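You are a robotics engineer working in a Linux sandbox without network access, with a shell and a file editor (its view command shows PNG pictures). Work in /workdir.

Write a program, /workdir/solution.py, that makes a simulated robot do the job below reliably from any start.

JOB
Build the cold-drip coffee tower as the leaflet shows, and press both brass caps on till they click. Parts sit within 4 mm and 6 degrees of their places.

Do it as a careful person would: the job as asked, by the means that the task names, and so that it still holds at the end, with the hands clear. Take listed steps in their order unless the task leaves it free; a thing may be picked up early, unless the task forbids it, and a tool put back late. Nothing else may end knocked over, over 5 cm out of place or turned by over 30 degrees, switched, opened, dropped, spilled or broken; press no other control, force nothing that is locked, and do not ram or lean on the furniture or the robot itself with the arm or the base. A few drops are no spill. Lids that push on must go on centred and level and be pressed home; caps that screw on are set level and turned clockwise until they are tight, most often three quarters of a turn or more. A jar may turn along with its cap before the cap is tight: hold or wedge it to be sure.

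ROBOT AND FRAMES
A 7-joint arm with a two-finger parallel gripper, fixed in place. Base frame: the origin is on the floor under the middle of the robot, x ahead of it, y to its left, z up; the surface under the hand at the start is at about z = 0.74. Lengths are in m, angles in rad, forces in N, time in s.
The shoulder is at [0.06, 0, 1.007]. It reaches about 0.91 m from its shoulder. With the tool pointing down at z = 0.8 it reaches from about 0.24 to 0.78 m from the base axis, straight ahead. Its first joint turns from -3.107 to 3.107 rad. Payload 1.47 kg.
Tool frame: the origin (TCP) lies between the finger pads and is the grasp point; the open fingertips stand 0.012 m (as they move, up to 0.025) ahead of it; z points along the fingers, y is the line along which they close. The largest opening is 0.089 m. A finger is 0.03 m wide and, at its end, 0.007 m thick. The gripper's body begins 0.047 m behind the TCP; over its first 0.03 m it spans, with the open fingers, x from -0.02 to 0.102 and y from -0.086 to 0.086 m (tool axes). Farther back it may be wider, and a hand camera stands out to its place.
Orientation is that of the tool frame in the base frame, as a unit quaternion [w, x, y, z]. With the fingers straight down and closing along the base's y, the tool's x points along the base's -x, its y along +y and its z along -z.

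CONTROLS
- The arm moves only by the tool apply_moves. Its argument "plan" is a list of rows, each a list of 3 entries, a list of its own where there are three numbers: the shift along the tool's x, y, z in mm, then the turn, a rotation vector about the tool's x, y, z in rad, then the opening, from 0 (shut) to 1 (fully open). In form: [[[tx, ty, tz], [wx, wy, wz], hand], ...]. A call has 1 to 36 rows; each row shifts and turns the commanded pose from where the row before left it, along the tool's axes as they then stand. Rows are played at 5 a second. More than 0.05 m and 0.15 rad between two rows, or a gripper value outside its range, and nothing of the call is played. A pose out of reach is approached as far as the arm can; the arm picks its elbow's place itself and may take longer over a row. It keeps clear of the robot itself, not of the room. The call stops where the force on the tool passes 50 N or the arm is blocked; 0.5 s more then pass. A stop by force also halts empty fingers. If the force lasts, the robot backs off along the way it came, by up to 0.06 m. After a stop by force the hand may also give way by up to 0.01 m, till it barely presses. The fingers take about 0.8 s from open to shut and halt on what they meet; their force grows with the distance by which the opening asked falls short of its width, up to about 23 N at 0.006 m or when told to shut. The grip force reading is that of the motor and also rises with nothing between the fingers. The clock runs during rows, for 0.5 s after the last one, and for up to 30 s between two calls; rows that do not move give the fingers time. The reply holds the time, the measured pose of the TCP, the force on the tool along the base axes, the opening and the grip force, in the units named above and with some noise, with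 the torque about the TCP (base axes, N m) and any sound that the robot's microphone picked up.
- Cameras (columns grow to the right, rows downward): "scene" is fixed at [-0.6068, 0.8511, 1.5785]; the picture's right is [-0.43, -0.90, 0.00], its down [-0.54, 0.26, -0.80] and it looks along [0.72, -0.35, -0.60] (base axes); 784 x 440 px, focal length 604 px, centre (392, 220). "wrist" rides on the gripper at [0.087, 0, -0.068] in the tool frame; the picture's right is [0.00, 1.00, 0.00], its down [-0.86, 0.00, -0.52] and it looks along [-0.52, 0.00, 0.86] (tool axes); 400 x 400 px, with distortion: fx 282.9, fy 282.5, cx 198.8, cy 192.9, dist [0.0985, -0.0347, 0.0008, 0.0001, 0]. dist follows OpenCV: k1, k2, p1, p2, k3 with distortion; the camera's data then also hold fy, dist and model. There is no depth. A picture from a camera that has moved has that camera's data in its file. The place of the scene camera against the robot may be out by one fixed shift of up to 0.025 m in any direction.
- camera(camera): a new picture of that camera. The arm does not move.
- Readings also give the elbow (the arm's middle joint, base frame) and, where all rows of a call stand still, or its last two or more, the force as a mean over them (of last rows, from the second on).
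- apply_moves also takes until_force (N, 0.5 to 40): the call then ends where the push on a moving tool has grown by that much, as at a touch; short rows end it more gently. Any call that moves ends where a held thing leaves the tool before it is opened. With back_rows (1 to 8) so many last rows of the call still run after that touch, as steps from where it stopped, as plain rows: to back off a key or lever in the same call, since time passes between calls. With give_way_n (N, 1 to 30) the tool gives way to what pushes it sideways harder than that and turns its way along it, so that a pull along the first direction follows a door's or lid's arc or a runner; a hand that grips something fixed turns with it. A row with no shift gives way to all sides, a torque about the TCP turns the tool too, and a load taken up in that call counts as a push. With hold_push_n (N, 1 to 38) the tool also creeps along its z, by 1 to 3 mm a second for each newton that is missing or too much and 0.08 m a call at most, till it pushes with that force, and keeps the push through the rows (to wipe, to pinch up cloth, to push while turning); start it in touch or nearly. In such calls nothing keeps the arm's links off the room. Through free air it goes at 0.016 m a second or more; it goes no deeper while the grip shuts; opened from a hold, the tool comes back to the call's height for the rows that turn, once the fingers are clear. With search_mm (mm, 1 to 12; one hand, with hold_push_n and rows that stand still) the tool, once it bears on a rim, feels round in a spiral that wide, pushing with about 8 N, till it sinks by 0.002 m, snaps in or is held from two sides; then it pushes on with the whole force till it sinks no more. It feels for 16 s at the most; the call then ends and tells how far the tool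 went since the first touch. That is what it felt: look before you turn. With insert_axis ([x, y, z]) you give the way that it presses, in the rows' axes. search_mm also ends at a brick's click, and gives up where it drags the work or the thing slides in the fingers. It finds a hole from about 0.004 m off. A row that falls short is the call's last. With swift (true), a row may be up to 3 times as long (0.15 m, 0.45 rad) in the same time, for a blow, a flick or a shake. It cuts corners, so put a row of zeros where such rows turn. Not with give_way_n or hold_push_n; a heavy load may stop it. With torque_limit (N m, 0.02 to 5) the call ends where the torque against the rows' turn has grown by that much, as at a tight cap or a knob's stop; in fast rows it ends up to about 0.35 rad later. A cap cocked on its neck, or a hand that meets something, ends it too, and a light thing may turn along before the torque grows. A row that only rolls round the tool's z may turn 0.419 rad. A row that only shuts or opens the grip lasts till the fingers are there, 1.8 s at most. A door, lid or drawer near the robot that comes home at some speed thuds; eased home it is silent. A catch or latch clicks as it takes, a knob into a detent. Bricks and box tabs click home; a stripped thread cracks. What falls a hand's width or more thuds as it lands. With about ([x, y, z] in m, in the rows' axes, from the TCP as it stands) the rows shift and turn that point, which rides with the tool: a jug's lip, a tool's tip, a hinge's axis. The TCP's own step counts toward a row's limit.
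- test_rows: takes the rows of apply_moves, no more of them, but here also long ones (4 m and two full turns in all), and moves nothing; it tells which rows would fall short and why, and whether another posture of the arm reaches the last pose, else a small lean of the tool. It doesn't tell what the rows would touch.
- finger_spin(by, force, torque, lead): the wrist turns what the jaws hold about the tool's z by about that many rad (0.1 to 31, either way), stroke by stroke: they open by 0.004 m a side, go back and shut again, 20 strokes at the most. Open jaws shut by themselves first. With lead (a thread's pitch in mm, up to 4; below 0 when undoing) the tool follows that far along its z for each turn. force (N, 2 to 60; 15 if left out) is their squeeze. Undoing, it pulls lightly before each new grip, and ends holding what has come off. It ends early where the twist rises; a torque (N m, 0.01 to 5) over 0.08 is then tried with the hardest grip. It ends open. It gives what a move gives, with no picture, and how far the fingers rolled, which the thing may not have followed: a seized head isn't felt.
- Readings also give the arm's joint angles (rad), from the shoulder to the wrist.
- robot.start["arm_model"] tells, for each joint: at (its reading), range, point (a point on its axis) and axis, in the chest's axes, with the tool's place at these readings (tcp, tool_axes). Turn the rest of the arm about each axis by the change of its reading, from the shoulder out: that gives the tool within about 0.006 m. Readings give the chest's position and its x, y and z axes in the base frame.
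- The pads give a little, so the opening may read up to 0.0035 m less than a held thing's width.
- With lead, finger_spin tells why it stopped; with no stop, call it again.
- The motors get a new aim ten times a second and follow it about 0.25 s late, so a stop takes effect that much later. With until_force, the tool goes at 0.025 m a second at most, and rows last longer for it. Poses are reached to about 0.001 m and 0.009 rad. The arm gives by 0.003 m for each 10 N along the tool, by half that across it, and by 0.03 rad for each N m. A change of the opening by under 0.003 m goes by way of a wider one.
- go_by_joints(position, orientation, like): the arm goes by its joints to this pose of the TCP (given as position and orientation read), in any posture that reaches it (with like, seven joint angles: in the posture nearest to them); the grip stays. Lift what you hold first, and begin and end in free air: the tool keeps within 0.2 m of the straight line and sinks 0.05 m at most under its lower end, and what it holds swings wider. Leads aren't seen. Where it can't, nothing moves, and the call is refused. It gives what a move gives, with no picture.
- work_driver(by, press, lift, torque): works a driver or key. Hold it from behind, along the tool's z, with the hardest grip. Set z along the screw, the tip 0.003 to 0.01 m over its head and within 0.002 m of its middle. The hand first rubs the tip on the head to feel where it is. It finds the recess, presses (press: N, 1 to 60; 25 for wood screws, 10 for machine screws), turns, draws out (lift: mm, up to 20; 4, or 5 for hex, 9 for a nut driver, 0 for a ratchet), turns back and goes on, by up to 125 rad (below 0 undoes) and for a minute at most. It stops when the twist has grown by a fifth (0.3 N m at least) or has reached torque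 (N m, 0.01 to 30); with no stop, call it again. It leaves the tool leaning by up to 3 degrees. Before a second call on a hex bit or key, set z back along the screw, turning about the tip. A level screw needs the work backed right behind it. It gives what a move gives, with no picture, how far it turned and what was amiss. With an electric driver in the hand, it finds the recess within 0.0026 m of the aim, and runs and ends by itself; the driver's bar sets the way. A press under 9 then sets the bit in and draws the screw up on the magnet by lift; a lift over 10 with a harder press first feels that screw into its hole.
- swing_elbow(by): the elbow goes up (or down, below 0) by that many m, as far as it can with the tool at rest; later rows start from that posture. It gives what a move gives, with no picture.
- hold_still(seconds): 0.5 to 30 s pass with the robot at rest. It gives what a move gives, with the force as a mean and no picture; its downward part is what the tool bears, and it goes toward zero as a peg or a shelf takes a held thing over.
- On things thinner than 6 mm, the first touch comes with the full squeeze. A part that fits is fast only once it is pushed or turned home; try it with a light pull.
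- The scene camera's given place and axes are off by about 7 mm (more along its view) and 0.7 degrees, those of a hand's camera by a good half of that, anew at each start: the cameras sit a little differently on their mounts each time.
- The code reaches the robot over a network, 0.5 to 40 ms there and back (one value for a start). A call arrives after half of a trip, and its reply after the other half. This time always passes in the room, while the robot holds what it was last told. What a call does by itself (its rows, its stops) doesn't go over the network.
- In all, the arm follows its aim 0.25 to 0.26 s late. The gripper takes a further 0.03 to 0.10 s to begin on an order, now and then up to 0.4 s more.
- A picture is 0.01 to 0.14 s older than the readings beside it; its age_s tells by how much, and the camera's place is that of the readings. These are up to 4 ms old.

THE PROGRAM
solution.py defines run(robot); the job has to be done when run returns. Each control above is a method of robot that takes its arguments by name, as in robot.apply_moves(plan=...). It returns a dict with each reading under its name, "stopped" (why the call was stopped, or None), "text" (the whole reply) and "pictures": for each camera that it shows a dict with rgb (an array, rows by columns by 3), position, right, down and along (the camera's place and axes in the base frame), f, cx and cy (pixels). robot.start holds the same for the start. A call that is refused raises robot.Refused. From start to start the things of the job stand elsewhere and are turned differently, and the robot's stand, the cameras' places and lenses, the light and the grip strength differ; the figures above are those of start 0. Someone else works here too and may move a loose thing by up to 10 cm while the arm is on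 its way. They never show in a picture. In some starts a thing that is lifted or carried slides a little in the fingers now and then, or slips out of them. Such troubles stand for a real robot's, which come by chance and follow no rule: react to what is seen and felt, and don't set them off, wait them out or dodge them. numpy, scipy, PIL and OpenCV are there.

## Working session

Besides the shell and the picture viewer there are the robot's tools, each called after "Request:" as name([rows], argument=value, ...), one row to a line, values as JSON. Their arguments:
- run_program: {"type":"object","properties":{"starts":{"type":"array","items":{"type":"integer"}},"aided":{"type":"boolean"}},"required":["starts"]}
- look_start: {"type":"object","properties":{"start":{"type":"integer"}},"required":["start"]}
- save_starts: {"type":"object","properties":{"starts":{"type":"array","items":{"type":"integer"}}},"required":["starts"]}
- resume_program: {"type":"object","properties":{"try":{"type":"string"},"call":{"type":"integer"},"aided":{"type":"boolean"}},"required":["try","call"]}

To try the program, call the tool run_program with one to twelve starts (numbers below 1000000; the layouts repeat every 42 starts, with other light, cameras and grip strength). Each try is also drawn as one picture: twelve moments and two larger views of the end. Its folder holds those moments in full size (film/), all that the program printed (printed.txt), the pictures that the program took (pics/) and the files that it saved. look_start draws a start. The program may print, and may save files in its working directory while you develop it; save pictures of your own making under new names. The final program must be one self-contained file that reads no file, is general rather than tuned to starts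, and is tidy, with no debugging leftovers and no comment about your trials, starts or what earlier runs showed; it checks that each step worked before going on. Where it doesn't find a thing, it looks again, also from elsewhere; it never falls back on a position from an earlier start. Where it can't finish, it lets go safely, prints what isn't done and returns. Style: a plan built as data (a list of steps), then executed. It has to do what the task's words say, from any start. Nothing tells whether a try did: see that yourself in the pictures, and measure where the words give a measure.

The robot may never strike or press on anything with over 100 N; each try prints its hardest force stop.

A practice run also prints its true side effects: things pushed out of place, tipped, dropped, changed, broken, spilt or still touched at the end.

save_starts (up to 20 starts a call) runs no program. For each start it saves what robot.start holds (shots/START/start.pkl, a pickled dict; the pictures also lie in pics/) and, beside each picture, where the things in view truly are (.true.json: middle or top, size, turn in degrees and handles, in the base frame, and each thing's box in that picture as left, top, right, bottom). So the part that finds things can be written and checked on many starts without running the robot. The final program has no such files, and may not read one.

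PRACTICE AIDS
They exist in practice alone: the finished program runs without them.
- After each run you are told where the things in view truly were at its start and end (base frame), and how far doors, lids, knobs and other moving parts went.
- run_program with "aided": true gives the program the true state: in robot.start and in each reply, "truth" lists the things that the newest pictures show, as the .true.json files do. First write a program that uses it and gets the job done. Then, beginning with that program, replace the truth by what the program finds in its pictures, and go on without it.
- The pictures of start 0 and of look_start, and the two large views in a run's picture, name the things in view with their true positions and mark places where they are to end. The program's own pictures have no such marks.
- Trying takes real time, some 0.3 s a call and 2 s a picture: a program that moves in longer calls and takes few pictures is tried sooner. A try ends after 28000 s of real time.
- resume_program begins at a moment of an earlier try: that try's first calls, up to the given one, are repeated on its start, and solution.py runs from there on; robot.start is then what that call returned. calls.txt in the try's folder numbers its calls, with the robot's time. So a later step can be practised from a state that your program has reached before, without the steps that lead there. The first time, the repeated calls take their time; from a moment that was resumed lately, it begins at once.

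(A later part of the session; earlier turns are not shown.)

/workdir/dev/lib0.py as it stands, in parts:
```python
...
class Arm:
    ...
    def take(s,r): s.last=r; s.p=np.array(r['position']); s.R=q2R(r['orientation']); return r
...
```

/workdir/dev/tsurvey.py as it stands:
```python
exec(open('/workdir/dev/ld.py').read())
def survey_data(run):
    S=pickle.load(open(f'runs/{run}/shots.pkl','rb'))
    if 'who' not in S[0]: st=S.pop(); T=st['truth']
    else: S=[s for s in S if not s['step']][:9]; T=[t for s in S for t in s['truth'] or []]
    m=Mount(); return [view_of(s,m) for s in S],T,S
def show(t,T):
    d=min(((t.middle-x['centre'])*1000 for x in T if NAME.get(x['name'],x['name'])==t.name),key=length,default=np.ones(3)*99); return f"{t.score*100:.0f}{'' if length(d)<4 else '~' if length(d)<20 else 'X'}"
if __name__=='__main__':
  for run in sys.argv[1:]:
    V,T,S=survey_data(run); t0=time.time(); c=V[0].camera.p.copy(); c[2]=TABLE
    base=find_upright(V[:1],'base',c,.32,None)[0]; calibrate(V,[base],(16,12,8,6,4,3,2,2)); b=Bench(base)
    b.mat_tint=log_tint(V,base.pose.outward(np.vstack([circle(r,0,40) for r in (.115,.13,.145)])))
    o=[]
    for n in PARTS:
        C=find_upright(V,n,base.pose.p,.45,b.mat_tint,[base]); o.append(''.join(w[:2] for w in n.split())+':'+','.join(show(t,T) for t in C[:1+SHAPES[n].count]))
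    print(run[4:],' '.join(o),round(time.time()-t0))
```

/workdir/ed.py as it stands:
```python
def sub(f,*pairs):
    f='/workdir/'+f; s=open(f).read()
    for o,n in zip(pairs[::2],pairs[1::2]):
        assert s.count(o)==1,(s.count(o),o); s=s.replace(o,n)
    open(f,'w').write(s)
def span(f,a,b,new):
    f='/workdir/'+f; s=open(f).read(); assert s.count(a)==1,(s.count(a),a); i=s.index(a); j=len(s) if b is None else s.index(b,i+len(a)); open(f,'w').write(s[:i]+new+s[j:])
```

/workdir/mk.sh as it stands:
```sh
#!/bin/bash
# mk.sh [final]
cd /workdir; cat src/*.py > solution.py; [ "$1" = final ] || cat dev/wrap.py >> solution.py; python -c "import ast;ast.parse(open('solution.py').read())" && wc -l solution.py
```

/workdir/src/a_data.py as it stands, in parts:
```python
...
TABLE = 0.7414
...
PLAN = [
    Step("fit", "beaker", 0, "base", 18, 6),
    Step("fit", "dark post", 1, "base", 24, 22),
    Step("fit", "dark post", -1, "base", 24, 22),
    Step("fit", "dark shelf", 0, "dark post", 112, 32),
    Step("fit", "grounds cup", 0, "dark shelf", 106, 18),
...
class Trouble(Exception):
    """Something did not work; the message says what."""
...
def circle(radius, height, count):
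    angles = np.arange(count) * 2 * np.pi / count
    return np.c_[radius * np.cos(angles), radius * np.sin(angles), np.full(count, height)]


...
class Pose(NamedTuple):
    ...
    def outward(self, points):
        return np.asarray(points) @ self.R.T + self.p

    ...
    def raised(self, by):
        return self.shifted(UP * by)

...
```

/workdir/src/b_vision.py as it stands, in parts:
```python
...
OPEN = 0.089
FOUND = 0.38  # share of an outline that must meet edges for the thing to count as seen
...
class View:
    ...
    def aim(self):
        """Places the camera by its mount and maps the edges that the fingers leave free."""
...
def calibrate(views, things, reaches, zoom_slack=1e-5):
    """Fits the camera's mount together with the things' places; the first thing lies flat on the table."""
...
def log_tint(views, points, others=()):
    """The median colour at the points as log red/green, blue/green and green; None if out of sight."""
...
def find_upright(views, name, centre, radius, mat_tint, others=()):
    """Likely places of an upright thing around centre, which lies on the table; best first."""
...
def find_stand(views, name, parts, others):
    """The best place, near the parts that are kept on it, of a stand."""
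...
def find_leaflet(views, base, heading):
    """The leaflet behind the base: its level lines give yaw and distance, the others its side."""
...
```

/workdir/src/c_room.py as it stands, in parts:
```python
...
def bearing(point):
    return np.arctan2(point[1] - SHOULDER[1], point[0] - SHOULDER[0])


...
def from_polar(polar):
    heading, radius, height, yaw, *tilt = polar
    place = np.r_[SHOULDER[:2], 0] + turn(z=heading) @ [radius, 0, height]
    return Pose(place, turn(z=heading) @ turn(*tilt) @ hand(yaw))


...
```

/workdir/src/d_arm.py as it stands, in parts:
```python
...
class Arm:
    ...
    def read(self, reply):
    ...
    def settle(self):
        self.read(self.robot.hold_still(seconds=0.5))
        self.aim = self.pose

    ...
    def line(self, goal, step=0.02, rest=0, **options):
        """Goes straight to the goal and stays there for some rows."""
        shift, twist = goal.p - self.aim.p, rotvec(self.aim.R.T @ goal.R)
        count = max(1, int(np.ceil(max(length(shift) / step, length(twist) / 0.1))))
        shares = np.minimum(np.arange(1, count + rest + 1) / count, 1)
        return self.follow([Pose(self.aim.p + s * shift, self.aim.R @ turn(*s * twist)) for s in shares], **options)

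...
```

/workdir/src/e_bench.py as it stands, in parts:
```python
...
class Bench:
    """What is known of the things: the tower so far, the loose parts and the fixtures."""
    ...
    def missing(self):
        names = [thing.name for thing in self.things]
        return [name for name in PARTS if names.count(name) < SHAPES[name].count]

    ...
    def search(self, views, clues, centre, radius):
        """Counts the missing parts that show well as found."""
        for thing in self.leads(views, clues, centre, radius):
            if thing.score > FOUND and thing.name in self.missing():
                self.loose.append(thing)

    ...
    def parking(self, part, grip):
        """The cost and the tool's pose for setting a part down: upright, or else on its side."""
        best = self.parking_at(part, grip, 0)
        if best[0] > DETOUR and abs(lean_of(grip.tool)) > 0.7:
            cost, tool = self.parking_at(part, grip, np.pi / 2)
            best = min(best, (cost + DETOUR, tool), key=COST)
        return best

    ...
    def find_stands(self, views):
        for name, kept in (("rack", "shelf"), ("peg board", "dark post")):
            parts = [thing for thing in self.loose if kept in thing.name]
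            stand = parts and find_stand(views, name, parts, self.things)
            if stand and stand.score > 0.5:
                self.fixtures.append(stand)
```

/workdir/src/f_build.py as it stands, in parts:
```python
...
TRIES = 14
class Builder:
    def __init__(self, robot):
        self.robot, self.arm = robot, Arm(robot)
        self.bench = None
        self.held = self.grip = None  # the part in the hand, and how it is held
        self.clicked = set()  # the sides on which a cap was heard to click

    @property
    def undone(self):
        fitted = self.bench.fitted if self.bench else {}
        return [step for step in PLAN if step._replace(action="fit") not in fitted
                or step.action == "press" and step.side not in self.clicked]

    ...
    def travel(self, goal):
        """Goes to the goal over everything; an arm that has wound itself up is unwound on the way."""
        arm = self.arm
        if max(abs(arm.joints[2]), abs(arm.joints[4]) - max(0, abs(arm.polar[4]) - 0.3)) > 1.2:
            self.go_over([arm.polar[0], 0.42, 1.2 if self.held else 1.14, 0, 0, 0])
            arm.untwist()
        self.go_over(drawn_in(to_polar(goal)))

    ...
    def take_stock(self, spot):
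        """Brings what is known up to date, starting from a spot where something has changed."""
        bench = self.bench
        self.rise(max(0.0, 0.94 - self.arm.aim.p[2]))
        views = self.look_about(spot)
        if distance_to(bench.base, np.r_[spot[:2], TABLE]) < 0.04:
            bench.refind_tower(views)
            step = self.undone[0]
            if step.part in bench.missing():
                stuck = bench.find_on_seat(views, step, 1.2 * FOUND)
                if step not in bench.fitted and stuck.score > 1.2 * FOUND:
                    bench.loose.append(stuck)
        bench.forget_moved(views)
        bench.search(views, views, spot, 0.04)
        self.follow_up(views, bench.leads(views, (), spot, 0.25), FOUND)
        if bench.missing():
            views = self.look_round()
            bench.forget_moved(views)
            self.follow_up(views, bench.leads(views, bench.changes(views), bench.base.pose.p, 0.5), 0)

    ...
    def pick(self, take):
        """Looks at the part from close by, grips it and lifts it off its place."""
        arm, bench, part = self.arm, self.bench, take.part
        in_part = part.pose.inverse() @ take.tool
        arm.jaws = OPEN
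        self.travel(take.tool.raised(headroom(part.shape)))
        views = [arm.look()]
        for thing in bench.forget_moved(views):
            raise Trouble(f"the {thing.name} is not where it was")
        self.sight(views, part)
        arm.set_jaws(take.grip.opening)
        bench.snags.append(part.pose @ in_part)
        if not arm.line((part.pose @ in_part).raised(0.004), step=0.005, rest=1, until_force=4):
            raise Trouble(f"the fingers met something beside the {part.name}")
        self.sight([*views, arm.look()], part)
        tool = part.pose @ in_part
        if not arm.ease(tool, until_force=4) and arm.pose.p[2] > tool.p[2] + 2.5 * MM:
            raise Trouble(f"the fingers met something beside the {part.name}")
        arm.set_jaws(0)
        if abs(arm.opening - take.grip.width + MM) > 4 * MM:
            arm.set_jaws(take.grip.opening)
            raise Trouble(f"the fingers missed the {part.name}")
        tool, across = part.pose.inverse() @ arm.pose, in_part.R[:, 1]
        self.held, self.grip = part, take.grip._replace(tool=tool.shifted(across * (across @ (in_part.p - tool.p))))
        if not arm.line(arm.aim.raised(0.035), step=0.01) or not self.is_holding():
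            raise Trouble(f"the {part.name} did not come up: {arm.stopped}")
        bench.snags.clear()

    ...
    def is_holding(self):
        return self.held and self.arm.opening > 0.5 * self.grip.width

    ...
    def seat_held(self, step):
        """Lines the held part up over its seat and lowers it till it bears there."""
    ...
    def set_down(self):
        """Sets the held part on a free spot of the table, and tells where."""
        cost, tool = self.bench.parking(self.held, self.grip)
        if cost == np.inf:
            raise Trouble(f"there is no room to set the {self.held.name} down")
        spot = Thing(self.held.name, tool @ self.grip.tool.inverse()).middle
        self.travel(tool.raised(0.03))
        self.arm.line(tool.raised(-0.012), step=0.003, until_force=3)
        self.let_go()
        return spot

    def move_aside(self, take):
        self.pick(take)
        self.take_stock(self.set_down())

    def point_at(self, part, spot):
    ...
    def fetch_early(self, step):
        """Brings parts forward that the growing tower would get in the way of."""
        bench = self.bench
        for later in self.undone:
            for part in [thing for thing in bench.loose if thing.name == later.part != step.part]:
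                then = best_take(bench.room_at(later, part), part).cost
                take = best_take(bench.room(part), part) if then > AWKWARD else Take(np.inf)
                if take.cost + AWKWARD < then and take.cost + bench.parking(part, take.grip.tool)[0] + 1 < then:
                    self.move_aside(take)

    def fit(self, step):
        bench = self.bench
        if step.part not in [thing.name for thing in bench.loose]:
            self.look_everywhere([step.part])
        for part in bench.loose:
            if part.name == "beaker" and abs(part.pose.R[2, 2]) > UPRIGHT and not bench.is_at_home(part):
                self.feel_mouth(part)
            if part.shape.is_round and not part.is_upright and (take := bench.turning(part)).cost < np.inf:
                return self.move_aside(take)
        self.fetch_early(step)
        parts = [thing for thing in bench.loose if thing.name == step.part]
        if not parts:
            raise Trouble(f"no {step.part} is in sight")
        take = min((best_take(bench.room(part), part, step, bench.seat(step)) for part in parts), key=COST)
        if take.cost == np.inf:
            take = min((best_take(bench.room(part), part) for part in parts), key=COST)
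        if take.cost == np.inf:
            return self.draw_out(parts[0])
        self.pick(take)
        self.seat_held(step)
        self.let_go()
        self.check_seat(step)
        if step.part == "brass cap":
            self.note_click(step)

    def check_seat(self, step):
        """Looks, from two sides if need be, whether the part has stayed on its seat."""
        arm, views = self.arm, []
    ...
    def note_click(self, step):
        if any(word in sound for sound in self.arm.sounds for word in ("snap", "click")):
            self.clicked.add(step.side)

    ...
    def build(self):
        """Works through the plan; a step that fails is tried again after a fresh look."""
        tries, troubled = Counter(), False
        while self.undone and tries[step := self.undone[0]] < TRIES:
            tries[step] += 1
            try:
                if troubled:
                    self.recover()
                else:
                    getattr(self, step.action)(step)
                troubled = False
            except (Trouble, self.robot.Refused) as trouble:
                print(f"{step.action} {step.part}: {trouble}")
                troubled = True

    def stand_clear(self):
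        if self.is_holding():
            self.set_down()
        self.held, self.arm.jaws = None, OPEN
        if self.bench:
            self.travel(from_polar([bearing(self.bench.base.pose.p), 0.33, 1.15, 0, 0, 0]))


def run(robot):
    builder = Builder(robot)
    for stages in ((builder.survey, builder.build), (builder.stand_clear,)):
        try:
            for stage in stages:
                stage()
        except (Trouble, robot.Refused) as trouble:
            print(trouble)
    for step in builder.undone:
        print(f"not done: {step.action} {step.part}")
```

```bash
cd /workdir && export OMP_NUM_THREADS=1 OPENBLAS_NUM_THREADS=1 && python - <<'E'
from ed import *
sub('src/f_build.py','bench.parking(part, take.grip.tool)[0]','bench.parking(part, take.grip)[0]')
E
cat > dev/tsurvey2.py <<'E'
exec(open('/workdir/dev/tsurvey.py').read().split("if __name__")[0])
for run in sys.argv[1:]:
    V,T,S=survey_data(run); t0=time.time(); c=V[0].camera.p.copy(); c[2]=TABLE
    base=find_upright(V[:1],'base',c,.32,None)[0]; calibrate(V,[base],(16,12,8,6,4,3,2,2)); b=Bench(base)
    b.mat_tint=log_tint(V,base.pose.outward(np.vstack([circle(r,0,40) for r in (.115,.13,.145)])))
    b.search(V,(),base.pose.p,.45); b.fixtures.append(find_leaflet(V,base.pose,bearing(base.pose.p)))
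    calibrate(V,[base,*b.loose],(6,4,3,2,1.5,1.5),zoom_slack=.01)
    o=[]
    for name, kept in (("rack", "shelf"), ("peg board", "dark post")):
        st=find_stand(V,name,[t for t in b.loose if kept in t.name],b.things); o.append(name+':'+f'{st.score:.2f}')
    print(run,b.missing(),' '.join(show(t,T) for t in b.loose),o,round(time.time()-t0),flush=True)
E
(python dev/tsurvey2.py 011_start11 011_start12 011_start13 011_start22 011_start3 011_start6 008_start30 > /tmp/a.txt 2>&1 &  python dev/tsurvey2.py 013_start14 013_start15 013_start4 013_start8 013_start9 014_start2 008_start40 > /tmp/b.txt 2>&1; wait); cat /tmp/a.txt /tmp/b.txt
```

```text
011_start11 [] 87 87 85 84 81 76 72 68 65 65 63 53 50 46 42 ['rack:0.60', 'peg board:0.58'] 21
011_start12 [] 94 92 88 87 87 84 83 80 79 75 74 73 73 72 53 ['rack:0.72', 'peg board:0.75'] 20
011_start13 [] 90 89 84 83 83 82 82 79 79 73 73 73 63 59 51 ['rack:0.81', 'peg board:0.60'] 21
011_start22 [] 85 84 80 80 77 75 73 70 70 64 55 53 52 51 48 ['rack:0.63', 'peg board:0.52'] 21
011_start3 [] 92 88 84 82 80 80 77 77 75 75 66 65 65 59 56 ['rack:0.73', 'peg board:0.72'] 20
011_start6 [] 91 91 90 88 88 87 81 80 80 79 77 75 68 66 59 ['rack:0.78', 'peg board:0.88'] 19
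008_start30 [] 96 95 92 90 89 88 86 84 84 82 80 78 72 63 52 ['rack:0.70', 'peg board:0.76'] 20
013_start14 [] 86 86 81 79 79 76 75 74 74 71 63 58 49 49 46 ['rack:0.75', 'peg board:0.60'] 21
013_start15 [] 96 93 90 87 86 85 84 84 84 84 78 77 77 76 59 ['rack:0.75', 'peg board:0.79'] 20
013_start4 [] 87 87 85 82 79 79 77 75 74 71 69 68 65 57 51 ['rack:0.76', 'peg board:0.56'] 21
013_start8 [] 95 94 85 79 77 77 76 76 75 74 73 72 66 58 56 ['rack:0.80', 'peg board:0.62'] 21
013_start9 [] 94 92 87 84 83 82 80 79 76 73 72 64 63 59 53 ['rack:0.77', 'peg board:0.55'] 20
014_start2 [] 95 93 88 87 84 83 82 81 80 78 78 77 72 70 61 ['rack:0.84', 'peg board:0.73'] 20
008_start40 [] 97 95 89 88 88 88 87 85 84 84 84 78 76 67 56 ['rack:0.86', 'peg board:0.69'] 19
```

```bash
cd /workdir && awk '$1>=630 && $1<=760' runs/016_start9/log.txt | grep -v " look " | grep -v "look_from_above" | cut -c1-200 | head -60
```

```text
 631.0 #300 rise<take_stock<move_aside n=11 p=[149.8 422.7 940.3] err=[0.3 0.2 0.3] 0.1d F=[ 0.4  0.1 -0.1] w=88.5/89    
 640.4     LEAD r=0.04 c=3 pale post s=0.76 at [163.  419.2 752.4] tilt 90.0 dT=[ 0.   0.2 -0.6] tiltT=90
 640.4     LEAD r=0.04 c=3 pale post s=0.14 at [148.6 445.  800.6] tilt 0.2 dT=[-14.4  26.   47.6] tiltT=90
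 640.4 == fit pale post -1
 640.4     TAKE pale post cost 1.2/0.0 [-19.9   0.   45.7] [  0. -66.] lean -0.42 w 34 spare 186 yaw -1.7
 666.8 #307 go_over<travel<pick n=31 p=[158.3 421.8 841.2] err=[0.3 0.7 0.9] 0.1d F=[ 0.2  0.3 -0. ] w=88.5/89    
 666.8     fit sight pale post moved [-0.3  0.   0. ] [0.  0.  0.3] s=0.82/0.90 tilt 90.0 dT=[-0.3  0.3 -0.6] tiltT=90
 668.4 #309 pick<move_aside<fit n=2 p=[158.4 421.8 840.8] err=[0.3 0.5 0.2] 0.1d F=[ 0.1  0.1 -0.1] w=33.5/34    
 671.7 #310 pick<move_aside<fit n=14 p=[157.8 421.9 776.5] err=[0.1 0.8 0.2] 0.3d F=[0.2 0.  0.2] w=33.5/34 {'until_force': 4}   
 671.7     fit sight pale post moved [-0.1 -0.1  0. ] [ 0.1  0.2 -0.1] s=0.83/1.80 tilt 90.2 dT=[-0.4  0.1 -0.6] tiltT=90
 673.0 #312 pick<move_aside<fit n=3 p=[156.6 420.8 772.4] err=[-1.   0.5  0.2] 0.2d F=[-0.9  0.   0.8] w=33.5/34 {'until_force': 4}   
 674.1 #313 pick<move_aside<fit n=2 p=[157.8 421.  772.6] err=[0.2 0.7 0.4] 0.2d F=[-0.1 -0.3  0.1] w=21.7/0    
 675.4 #314 pick<move_aside<fit n=4 p=[157.2 421.9 807.8] err=[-0.4  1.6  0.6] 0.2d F=[-0.5 -0.3 -0.3] w=21.7/0    
 676.6 #315 go_over<travel<set_down n=34 p=[158.4 425.6 823.6] err=[-14.7  25.8   4. ] 150.2d F=[1.  2.5 5.2] w=0.3/0  stopped in row 2: the held thing left the tool  
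 676.6 TROUBLE the arm was stopped on its way: stopped in row 2: the held thing left the tool; the commanded pose is now the measured one
 679.2 #317 rise<recover<build n=5 p=[156.  420.3 857.1] err=[ 0.1 -0.9 -0.4] 0.1d F=[0.3 0.7 0.2] w=0.3/0    
 681.5 #318 rise<take_stock<recover n=9 p=[156.1 420.  940.5] err=[ 0.2 -0.9  0.5] 0.2d F=[-0.1  0.   0.1] w=88.7/89    
 691.6     LEAD r=0.04 c=3 pale post s=0.63 at [147.9 421.2 752.4] tilt 90.0 dT=[ 0.9  0.2 -0.6] tiltT=90
 691.6     LEAD r=0.04 c=3 pale post s=0.18 at [133.  447.3 800.5] tilt 0.3 dT=[-14.   26.3  47.5] tiltT=90
 691.6 == fit pale post -1
 691.6     TAKE pale post cost 1.2/0.0 [-19.9   0.   45.7] [  0. -66.] lean -0.42 w 34 spare 176 yaw -1.8
 718.4 #325 go_over<travel<pick n=32 p=[142.7 424.2 840.3] err=[-0.3  0.9  0. ] 0.2d F=[-0.2  0.1 -0.8] w=88.7/89    
 718.4     fit sight pale post moved [-0.6 -0.8  0. ] [0.  0.1 0.2] s=0.78/0.90 tilt 90.1 dT=[ 0.2 -0.5 -0.6] tiltT=90
 720.0 #327 pick<move_aside<fit n=2 p=[142.7 424.2 840.4] err=[-0.2  0.6  0.1] 0.1d F=[-0.1  0.3  0.1] w=33.7/34    
 723.3 #328 pick<move_aside<fit n=14 p=[142.1 423.2 775.8] err=[-0.3  0.6 -0.5] 0.3d F=[-1.  -0.2  0.8] w=33.7/34 {'until_force': 4}   
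 723.3     fit sight pale post moved [-0.2  0.2  0. ] [0.1 0.1 0. ] s=0.81/1.80 tilt 90.2 dT=[ 0.1 -0.3 -0.6] tiltT=90
 724.3 #330 pick<move_aside<fit n=2 p=[142.  422.  772.7] err=[-0.4 -0.3  0. ] 0.2d F=[ 0.8  0.2 -1.6] w=33.7/34 {'until_force': 4}   
 725.5 #331 pick<move_aside<fit n=2 p=[141.9 422.  772.8] err=[-0.5 -0.3  0.1] 0.2d F=[-0.2 -0.1  0.1] w=21.9/0    
 726.8 #332 pick<move_aside<fit n=4 p=[142.6 422.1 808.2] err=[ 0.2 -0.2  0.5] 0.2d F=[-0.2  0.  -0.8] w=21.9/0    
 734.5 #333 go_over<travel<set_down n=34 p=[174.2 400.5 819.8] err=[1.  0.9 0.2] 0.2d F=[-0.1  0.7 -1.1] w=21.9/0    
 737.6 #334 set_down<move_aside<fit n=15 p=[173.7 400.2 789. ] err=[ 0.5  0.6 11.4] 0.2d F=[-0.3  1.1  0.6] w=21.9/0 {'until_force': 3} stopped in row 13: TOUCH  
 738.8 #335 let_go<set_down<move_aside n=2 p=[173.9 399.2 789.1] err=[ 0.6 -0.5  0.1] 0.3d F=[-0.3 -0.1  0.2] w=34.1/34    
 740.7 #336 rise<let_go<set_down n=7 p=[173.6 399.2 856.4] err=[ 0.3 -0.5 -0.6] 0.2d F=[0.3 0.  0.4] w=34.1/34    
 742.3 #337 let_go<set_down<move_aside n=2 p=[173.5 399.2 856.5] err=[ 0.1 -0.3 -0.3] 0.1d F=[-0.  -0.1 -0.1] w=88.9/89    
 744.6 #338 rise<take_stock<move_aside n=9 p=[172.9 400.1 939.9] err=[-0.5  0.6 -0.1] 0.1d F=[-0.9 -1.2  0.4] w=88.9/89    
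 756.2     LEAD r=0.04 c=3 pale post s=0.91 at [164.8 415.  792.4] tilt 0.0 dT=[-0.2 -0.  -0.6] tiltT=0
 756.2     LEAD r=0.04 c=3 pale post s=0.13 at [159.7 393.2 800.5] tilt 0.3 dT=[ -5.3 -21.8   7.5] tiltT=0
 756.2 == fit pale post -1
 756.2     TAKE pale post cost 0.2/0.0 [ 0.  0. 79.] [0. 0.] lean 0.00 w 34 spare 187 yaw -0.0
```

```bash
cd /workdir && export OMP_NUM_THREADS=1 OPENBLAS_NUM_THREADS=1 && python - <<'E'
from ed import *
sub('src/e_bench.py','if stand and stand.score > 0.5:','if stand and stand.score > FOUND:')
sub('src/f_build.py',
'''            step = self.undone[0]
            if step.part in bench.missing():
''','''            step = next(iter(self.undone), PLAN[-1])
            if step.action == "fit" and step.part in bench.missing():
''',
'''        if step.part == "brass cap":
            self.note_click(step)
''','''        if step.part == "brass cap":
            self.note_click(step)
''',
'''        self.pick(take)
        self.seat_held(step)
''','''        if step.part == "brass cap":
            self.clicked.discard(step.side)
        self.pick(take)
        self.seat_held(step)
''',
'''        self.held = self.grip = None  # the part in the hand, and how it is held
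''','''        self.held = self.grip = None  # the part in the hand, and how it is held
        self.taken_at = None  # the tool's pose when it was gripped
''',
'''        if not arm.line(arm.aim.raised(0.035), step=0.01) or not self.is_holding():
''','''        self.taken_at = arm.pose
        if not arm.line(arm.aim.raised(0.035), step=0.01) or not self.is_holding():
''',
'''        """Sets the held part on a free spot of the table, and tells where."""
        cost, tool = self.bench.parking(self.held, self.grip)
        if cost == np.inf:
            raise Trouble(f"there is no room to set the {self.held.name} down")
''','''        """Sets the held part on a free spot of the table, or else back, and tells where."""
        cost, tool = self.bench.parking(self.held, self.grip)
        if cost == np.inf:
            tool = self.taken_at
''',
'''    def stand_clear(self):
        if self.is_holding():
            self.set_down()
        self.held, self.arm.jaws = None, OPEN
        if self.bench:
            self.travel(from_polar([bearing(self.bench.base.pose.p), 0.33, 1.15, 0, 0, 0]))
''','''    def stand_clear(self):
        if self.is_holding():
            self.arm.settle()
            self.set_down()
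        self.held, self.arm.jaws = None, OPEN
        if self.bench:
            self.travel(from_polar([bearing(self.bench.base.pose.p), 0.33, 1.15, 0, 0, 0]))

    def attempt(self, work, *details):
        """Tells whether the work went through; if not, prints why."""
        try:
            work(*details)
        except (Trouble, self.robot.Refused) as trouble:
            print(trouble)
            return False
        return True
''')
span('src/f_build.py','        tries, troubled = Counter(), False','    def stand_clear','''        tries, smooth = Counter(), True
        while self.undone and tries[step := self.undone[0]] < TRIES:
            tries[step] += 1
            smooth = self.attempt(getattr(self, step.action), step) if smooth else self.attempt(self.recover)

''')
span('src/f_build.py','    for stages in ((builder.survey','    for step in builder.undone','''    if builder.attempt(builder.survey) or builder.attempt(builder.survey):
        builder.build()
    for _ in range(3):
        if builder.attempt(builder.stand_clear):
            break
''')
E
./mk.sh; grep -n "def find_base" -A14 src/f_build.py | head -5
```

```text
1903 solution.py
78:    def find_base(self):
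79-        scene = self.robot.start["pictures"]["scene"]
80-        eye, along = np.array(scene["position"]), np.array(scene["along"])
81-        ahead = bearing(eye + along * (0.8 - eye[2]) / along[2])
82-        for aside, out in itertools.product((0, 0.5, -0.5, 1, -1, 1.5, -1.5), (0.58, 0.42)):
```

Request:
run_program(starts=[1008,1009,1010,1011,1012,1013,1014,1015], aided=true)

```text
start 1008: the program ran to its end; ended at 487 s after 298 calls; force stops 0; side effects: none; picture: runs/017_start1008/film.png
truly, at the start (base frame, m): tower base middle [0.281, 0.453, 0.764], turned -40.0 degrees; coffee beaker middle [0.083, 0.475, 0.781], turned -44.0 degrees; dark post middle [0.515, 0.3, 0.809], turned -34.0 degrees; pale post middle [0.571, 0.383, 0.8], turned -34.0 degrees; dark post middle [0.543, 0.342, 0.809], turned -34.0 degrees; pale post middle [0.599, 0.424, 0.8], turned -34.0 degrees; dark shelf middle [0.153, 0.625, 0.759], turned -49.0 degrees; pale shelf middle [0.217, 0.7, 0.759], turned -34.0 degrees; grounds cup middle [0.135, 0.404, 0.769], turned -21.0 degrees; mesh filter middle [0.224, 0.35, 0.756], turned -35.0 degrees; drip ring middle [0.28, 0.273, 0.75], turned -130.0 degrees; brass dripper middle [0.431, 0.366, 0.76], turned 9.0 degrees; water flask middle [0.463, 0.458, 0.779], turned -58.0 degrees; flask lid middle [0.004, 0.536, 0.755], turned 5.0 degrees; brass cap middle [0.326, 0.234, 0.75], turned -54.0 degrees; brass cap middle [0.465, 0.253, 0.75], turned -96.0 degrees
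truly, at the end (base frame, m): tower base middle [0.281, 0.453, 0.764], turned -40.0 degrees; coffee beaker middle [0.281, 0.453, 0.798], turned -74.0 degrees; dark post middle [0.331, 0.41, 0.826], turned -15.0 degrees; pale post middle [0.231, 0.496, 0.916], turned -34.0 degrees; dark post middle [0.231, 0.496, 0.826], turned -5.0 degrees; pale post middle [0.331, 0.41, 0.916], turned -134.0 degrees; dark shelf middle [0.281, 0.453, 0.859], turned 139.0 degrees; pale shelf middle [0.281, 0.453, 0.951], turned 139.0 degrees; grounds cup middle [0.28, 0.453, 0.874], turned -51.0 degrees; drip ring middle [0.28, 0.453, 0.903], turned -110.0 degrees; brass dripper middle [0.28, 0.454, 0.955], turned 58.0 degrees; water flask middle [0.28, 0.455, 0.998], turned 31.0 degrees; flask lid middle [0.281, 0.455, 1.042], turned 64.0 degrees; brass cap middle [0.231, 0.496, 0.966], turned -25.0 degrees; brass cap middle [0.331, 0.41, 0.966], turned -76.0 degrees
t 486.9 pics 72 cpu 46

start 1009: the program ran to its end; ended at 489 s after 295 calls; force stops 0; side effects: none; picture: runs/017_start1009/film.png
truly, at the start (base frame, m): tower base middle [0.353, 0.431, 0.764], turned -51.0 degrees; coffee beaker middle [0.17, 0.471, 0.781], turned 49.0 degrees; dark post middle [0.47, 0.201, 0.809], turned -45.0 degrees; pale post middle [0.54, 0.272, 0.8], turned -45.0 degrees; dark post middle [0.505, 0.236, 0.809], turned -45.0 degrees; pale post middle [0.575, 0.307, 0.8], turned -45.0 degrees; dark shelf middle [0.2, 0.56, 0.759], turned -42.0 degrees; pale shelf middle [0.262, 0.628, 0.759], turned -42.0 degrees; grounds cup middle [0.226, 0.385, 0.769], turned -63.0 degrees; mesh filter middle [0.415, 0.137, 0.756], turned 132.0 degrees; drip ring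 middle [0.3, 0.259, 0.75], turned -33.0 degrees; brass dripper middle [0.486, 0.31, 0.76], turned 138.0 degrees; water flask middle [0.5, 0.47, 0.779], turned 71.0 degrees; flask lid middle [0.082, 0.528, 0.755], turned -12.0 degrees; brass cap middle [0.368, 0.187, 0.75], turned 70.0 degrees; brass cap middle [0.383, 0.246, 0.75], turned 15.0 degrees
truly, at the end (base frame, m): tower base middle [0.353, 0.431, 0.764], turned -51.0 degrees; coffee beaker middle [0.353, 0.432, 0.798], turned 28.0 degrees; dark post middle [0.394, 0.38, 0.826], turned -26.0 degrees; pale post middle [0.312, 0.483, 0.916], turned -45.0 degrees; dark post middle [0.312, 0.483, 0.826], turned -16.0 degrees; pale post middle [0.394, 0.38, 0.916], turned -106.0 degrees; dark shelf middle [0.352, 0.431, 0.859], turned -51.0 degrees; pale shelf middle [0.353, 0.431, 0.951], turned 129.0 degrees; grounds cup middle [0.353, 0.432, 0.874], turned -94.0 degrees; drip ring middle [0.353, 0.432, 0.903], turned -15.0 degrees; brass dripper middle [0.353, 0.432, 0.955], turned 127.0 degrees; water flask middle [0.353, 0.433, 0.998], turned -130.0 degrees; flask lid middle [0.353, 0.432, 1.042], turned 17.0 degrees; brass cap middle [0.312, 0.483, 0.966], turned 99.0 degrees; brass cap middle [0.394, 0.38, 0.966], turned 45.0 degrees
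t 488.8 pics 72 cpu 46

start 1010: the program ran to its end; ended at 506 s after 298 calls; force stops 0; side effects: none; picture: runs/017_start1010/film.png
truly, at the start (base frame, m): tower base middle [0.343, 0.435, 0.764], turned -45.0 degrees; coffee beaker middle [0.121, 0.459, 0.781], turned -37.0 degrees; dark post middle [0.453, 0.259, 0.809], turned -45.0 degrees; pale post middle [0.523, 0.33, 0.8], turned -45.0 degrees; dark post middle [0.488, 0.294, 0.809], turned -45.0 degrees; pale post middle [0.558, 0.366, 0.8], turned -45.0 degrees; dark shelf middle [0.183, 0.581, 0.759], turned -26.0 degrees; pale shelf middle [0.287, 0.645, 0.758], turned 129.0 degrees; grounds cup middle [0.214, 0.285, 0.769], turned 141.0 degrees; mesh filter middle [0.408, 0.31, 0.756], turned 134.0 degrees; drip ring middle [0.32, 0.2, 0.75], turned 35.0 degrees; brass dripper middle [0.299, 0.314, 0.76], turned -39.0 degrees; water flask middle [0.444, 0.155, 0.779], turned 35.0 degrees; flask lid middle [0.043, 0.51, 0.755], turned 79.0 degrees; brass cap middle [0.236, 0.413, 0.75], turned 148.0 degrees; brass cap middle [0.371, 0.116, 0.75], turned -84.0 degrees
truly, at the end (base frame, m): tower base middle [0.343, 0.435, 0.764], turned -45.0 degrees; coffee beaker middle [0.343, 0.435, 0.798], turned -62.0 degrees; dark post middle [0.39, 0.388, 0.826], turned -30.0 degrees; pale post middle [0.296, 0.481, 0.916], turned -40.0 degrees; dark post middle [0.296, 0.482, 0.826], turned -9.0 degrees; pale post middle [0.39, 0.388, 0.916], turned -140.0 degrees; dark shelf middle [0.343, 0.436, 0.859], turned 135.0 degrees; pale shelf middle [0.343, 0.435, 0.951], turned -45.0 degrees; grounds cup middle [0.343, 0.437, 0.874], turned 136.0 degrees; drip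 ring middle [0.344, 0.436, 0.903], turned 50.0 degrees; brass dripper middle [0.344, 0.435, 0.955], turned -174.0 degrees; water flask middle [0.344, 0.435, 0.998], turned 20.0 degrees; flask lid middle [0.344, 0.435, 1.042], turned 104.0 degrees; brass cap middle [0.39, 0.388, 0.966], turned -7.0 degrees; brass cap middle [0.296, 0.481, 0.966], turned -89.0 degrees
t 506.2 pics 72 cpu 54

start 1011: the program ran to its end; ended at 532 s after 314 calls; force stops 0; side effects: none; picture: runs/017_start1011/film.png
truly, at the start (base frame, m): tower base middle [0.401, 0.431, 0.764], turned -52.0 degrees; coffee beaker middle [0.185, 0.446, 0.781], turned -51.0 degrees; dark post middle [0.555, 0.23, 0.809], turned -45.0 degrees; pale post middle [0.626, 0.301, 0.8], turned -45.0 degrees; dark post middle [0.59, 0.265, 0.809], turned -45.0 degrees; pale post middle [0.661, 0.336, 0.8], turned -45.0 degrees; dark shelf middle [0.23, 0.553, 0.759], turned -39.0 degrees; pale shelf middle [0.288, 0.624, 0.759], turned -39.0 degrees; grounds cup middle [0.22, 0.35, 0.769], turned -64.0 degrees; mesh filter middle [0.476, 0.522, 0.756], turned -21.0 degrees; drip ring middle [0.383, 0.26, 0.75], turned -52.0 degrees; brass dripper middle [0.468, 0.219, 0.76], turned 111.0 degrees; water flask middle [0.591, 0.393, 0.779], turned 113.0 degrees; flask lid middle [0.126, 0.51, 0.755], turned 11.0 degrees; brass cap middle [0.139, 0.395, 0.749], turned -141.0 degrees; brass cap middle [0.605, 0.203, 0.75], turned -167.0 degrees
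truly, at the end (base frame, m): tower base middle [0.401, 0.431, 0.764], turned -52.0 degrees; coffee beaker middle [0.401, 0.432, 0.798], turned -73.0 degrees; dark post middle [0.442, 0.379, 0.826], turned -16.0 degrees; pale post middle [0.36, 0.483, 0.916], turned -56.0 degrees; dark post middle [0.36, 0.483, 0.826], turned -17.0 degrees; pale post middle [0.442, 0.38, 0.916], turned -117.0 degrees; dark shelf middle [0.4, 0.431, 0.859], turned 129.0 degrees; pale shelf middle [0.401, 0.43, 0.951], turned 128.0 degrees; grounds cup middle [0.401, 0.432, 0.874], turned -85.0 degrees; drip ring middle [0.401, 0.432, 0.903], turned -33.0 degrees; brass dripper middle [0.4, 0.43, 0.955], turned 129.0 degrees; water flask middle [0.4, 0.431, 0.998], turned -128.0 degrees; flask lid middle [0.4, 0.431, 1.042], turned 19.0 degrees; brass cap middle [0.36, 0.483, 0.966], turned -109.0 degrees; brass cap middle [0.442, 0.38, 0.966], turned -159.0 degrees
the brass cap is not where it was
t 531.9 pics 79 cpu 56

start 1012: the program ran to its end; ended at 677 s after 402 calls; force stops 0; side effects: none; picture: runs/017_start1012/film.png
truly, at the start (base frame, m): tower base middle [0.283, 0.596, 0.764], turned -151.0 degrees; coffee beaker middle [0.039, 0.56, 0.781], turned 116.0 degrees; dark post middle [0.408, 0.367, 0.809], turned -42.0 degrees; pale post middle [0.475, 0.441, 0.8], turned -42.0 degrees; dark post middle [0.441, 0.404, 0.809], turned -42.0 degrees; pale post middle [0.509, 0.478, 0.8], turned -42.0 degrees; dark shelf middle [0.131, 0.743, 0.759], turned -50.0 degrees; pale shelf middle [0.202, 0.801, 0.759], turned -50.0 degrees; grounds cup middle [0.105, 0.505, 0.769], turned -56.0 degrees; mesh filter middle [0.208, 0.448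, 0.756], turned 169.0 degrees; drip ring middle [0.264, 0.367, 0.75], turned -155.0 degrees; brass dripper middle [0.382, 0.479, 0.76], turned -90.0 degrees; water flask middle [0.437, 0.535, 0.779], turned -37.0 degrees; flask lid middle [0.087, 0.652, 0.755], turned -75.0 degrees; brass cap middle [0.289, 0.28, 0.75], turned -107.0 degrees; brass cap middle [0.322, 0.437, 0.75], turned -166.0 degrees
truly, at the end (base frame, m): tower base middle [0.283, 0.596, 0.764], turned -151.0 degrees; coffee beaker middle [0.283, 0.596, 0.799], turned 105.0 degrees; dark post middle [0.226, 0.563, 0.826], turned -23.0 degrees; pale post middle [0.341, 0.628, 0.916], turned -23.0 degrees; dark post middle [0.341, 0.628, 0.826], turned 27.0 degrees; pale post middle [0.226, 0.564, 0.917], turned -94.0 degrees; dark shelf middle [0.283, 0.596, 0.859], turned -150.0 degrees; pale shelf middle [0.283, 0.595, 0.952], turned -151.0 degrees; grounds cup middle [0.283, 0.595, 0.874], turned -67.0 degrees; drip ring middle [0.283, 0.595, 0.903], turned -146.0 degrees; brass dripper middle [0.382, 0.479, 0.76], turned -90.0 degrees; water flask middle [0.437, 0.535, 0.779], turned -37.0 degrees; flask lid middle [0.087, 0.652, 0.755], turned -75.0 degrees; brass cap middle [0.105, 0.497, 0.75], turned -142.0 degrees; brass cap middle [0.341, 0.628, 0.966], turned -157.0 degrees
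the arm was stopped on its way: stopped in row 8: the held thing left the tool; the commanded pose is now the measured one
the brass cap will not go onto its seat
the brass cap is not where it was
the brass cap is not where it was
the brass cap is not where it was
the brass cap is not where it was
the brass cap is not where it was
not done: fit brass cap
not done: press brass cap
not done: fit dripper
not done: fit water flask
not done: fit flask lid
t 677.2 pics 104 cpu 77

start 1013: the program ran to its end; ended at 536 s after 322 calls; force stops 0; side effects: none; picture: runs/017_start1013/film.png
truly, at the start (base frame, m): tower base middle [0.494, 0.502, 0.764], turned -61.0 degrees; coffee beaker middle [0.225, 0.533, 0.781], turned -132.0 degrees; dark post middle [0.567, 0.208, 0.809], turned -43.0 degrees; pale post middle [0.634, 0.282, 0.8], turned -43.0 degrees; dark post middle [0.6, 0.245, 0.809], turned -43.0 degrees; pale post middle [0.668, 0.318, 0.8], turned -43.0 degrees; dark shelf middle [0.3, 0.626, 0.759], turned -53.0 degrees; pale shelf middle [0.373, 0.682, 0.759], turned -53.0 degrees; grounds cup middle [0.282, 0.428, 0.769], turned -41.0 degrees; mesh filter middle [0.431, 0.336, 0.756], turned 165.0 degrees; drip ring middle [0.436, 0.207, 0.75], turned -111.0 degrees; brass dripper middle [0.387, 0.422, 0.76], turned 155.0 degrees; water flask middle [0.607, 0.364, 0.779], turned -55.0 degrees; flask lid middle [0.174, 0.468, 0.755], turned 39.0 degrees; brass cap middle [0.524, 0.319, 0.75], turned 126.0 degrees; brass cap middle [0.471, 0.277, 0.75], turned 0.0 degrees
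truly, at the end (base frame, m): tower base middle [0.494, 0.502, 0.764], turned -61.0 degrees; coffee beaker middle [0.494, 0.503, 0.798], turned -112.0 degrees; dark post middle [0.526, 0.444, 0.826], turned 8.0 degrees; pale post middle [0.462, 0.56, 0.916], turned -14.0 degrees; dark post middle [0.462, 0.56, 0.826], turned -25.0 degrees; pale post middle [0.526, 0.444, 0.916], turned -124.0 degrees; dark shelf middle [0.493, 0.502, 0.859], turned 119.0 degrees; pale shelf middle [0.493, 0.502, 0.951], turned -61.0 degrees; grounds cup middle [0.493, 0.502, 0.874], turned -52.0 degrees; drip ring middle [0.493, 0.503, 0.903], turned -92.0 degrees; brass dripper middle [0.493, 0.503, 0.955], turned 114.0 degrees; water flask middle [0.494, 0.503, 0.998], turned 53.0 degrees; flask lid middle [0.493, 0.504, 1.042], turned 38.0 degrees; brass cap middle [0.526, 0.444, 0.966], turned -176.0 degrees; brass cap middle [0.462, 0.56, 0.966], turned 28.0 degrees
t 536.2 pics 76 cpu 58

start 1014: the program ran to its end; ended at 493 s after 296 calls; force stops 0; side effects: none; picture: runs/017_start1014/film.png
truly, at the start (base frame, m): tower base middle [0.401, 0.35, 0.764], turned 138.0 degrees; coffee beaker middle [0.266, 0.283, 0.781], turned 78.0 degrees; dark post middle [0.534, 0.172, 0.809], turned -38.0 degrees; pale post middle [0.595, 0.251, 0.8], turned -38.0 degrees; dark post middle [0.564, 0.212, 0.809], turned -38.0 degrees; pale post middle [0.625, 0.291, 0.8], turned -38.0 degrees; dark shelf middle [0.274, 0.572, 0.759], turned 126.0 degrees; pale shelf middle [0.482, 0.469, 0.747], turned -18.0 degrees; grounds cup middle [0.151, 0.379, 0.769], turned 49.0 degrees; mesh filter middle [0.228, 0.41, 0.756], turned 50.0 degrees;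 drip ring middle [0.324, 0.213, 0.75], turned -37.0 degrees; brass dripper middle [0.412, 0.195, 0.76], turned 150.0 degrees; water flask middle [0.583, 0.375, 0.779], turned -57.0 degrees; flask lid middle [0.083, 0.455, 0.755], turned -141.0 degrees; brass cap middle [0.502, 0.255, 0.75], turned -91.0 degrees; brass cap middle [0.443, 0.141, 0.75], turned -162.0 degrees
truly, at the end (base frame, m): tower base middle [0.401, 0.35, 0.764], turned 138.0 degrees; coffee beaker middle [0.401, 0.351, 0.798], turned 76.0 degrees; dark post middle [0.449, 0.306, 0.826], turned -30.0 degrees; pale post middle [0.353, 0.394, 0.916], turned -40.0 degrees; dark post middle [0.352, 0.394, 0.826], turned -10.0 degrees; pale post middle [0.449, 0.307, 0.916], turned -100.0 degrees; dark shelf middle [0.401, 0.351, 0.859], turned 138.0 degrees; pale shelf middle [0.401, 0.351, 0.951], turned 137.0 degrees; grounds cup middle [0.402, 0.351, 0.874], turned 16.0 degrees; drip ring middle [0.401, 0.351, 0.903], turned -30.0 degrees; brass dripper middle [0.401, 0.351, 0.955], turned 168.0 degrees; water flask middle [0.401, 0.352, 0.998], turned 81.0 degrees; flask lid middle [0.402, 0.352, 1.042], turned -134.0 degrees; brass cap middle [0.449, 0.307, 0.966], turned -43.0 degrees; brass cap middle [0.353, 0.394, 0.966], turned -135.0 degrees
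t 493.1 pics 72 cpu 48

start 1015: the program ran to its end; ended at 530 s after 311 calls; force stops 0; side effects: none; picture: runs/017_start1015/film.png
truly, at the start (base frame, m): tower base middle [0.292, 0.576, 0.764], turned -45.0 degrees; coffee beaker middle [0.015, 0.556, 0.781], turned -26.0 degrees; dark post middle [0.388, 0.33, 0.809], turned -50.0 degrees; pale post middle [0.465, 0.395, 0.8], turned -50.0 degrees; dark post middle [0.426, 0.363, 0.809], turned -50.0 degrees; pale post middle [0.503, 0.427, 0.8], turned -50.0 degrees; dark shelf middle [0.066, 0.672, 0.759], turned -40.0 degrees; pale shelf middle [0.173, 0.748, 0.759], turned -49.0 degrees; grounds cup middle [0.106, 0.448, 0.769], turned 153.0 degrees; mesh filter middle [0.36, 0.438, 0.756], turned -167.0 degrees; drip ring middle [0.338, 0.219, 0.75], turned 152.0 degrees; brass dripper middle [0.589, 0.553, 0.758], turned 147.0 degrees; water flask middle [0.273, 0.368, 0.779], turned -161.0 degrees; flask lid middle [-0.038, 0.644, 0.755], turned -67.0 degrees; brass cap middle [0.127, 0.548, 0.75], turned 94.0 degrees; brass cap middle [0.302, 0.276, 0.75], turned -178.0 degrees
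truly, at the end (base frame, m): tower base middle [0.292, 0.576, 0.764], turned -45.0 degrees; coffee beaker middle [0.291, 0.575, 0.798], turned -52.0 degrees; dark post middle [0.339, 0.529, 0.826], turned -35.0 degrees; pale post middle [0.246, 0.623, 0.916], turned -15.0 degrees; dark post middle [0.246, 0.623, 0.826], turned -15.0 degrees; pale post middle [0.338, 0.529, 0.916], turned -24.0 degrees; dark shelf middle [0.292, 0.575, 0.859], turned -45.0 degrees; pale shelf middle [0.292, 0.576, 0.951], turned -46.0 degrees; grounds cup middle [0.293, 0.576, 0.874], turned 138.0 degrees; drip ring middle [0.293, 0.576, 0.903], turned 177.0 degrees; brass dripper middle [0.293, 0.576, 0.955], turned -140.0 degrees; water flask middle [0.293, 0.576, 0.998], turned -146.0 degrees; flask lid middle [0.293, 0.576, 1.042], turned -2.0 degrees; brass cap middle [0.246, 0.623, 0.966], turned 99.0 degrees; brass cap middle [0.338, 0.529, 0.966], turned -173.0 degrees
t 529.8 pics 74 cpu 61
```

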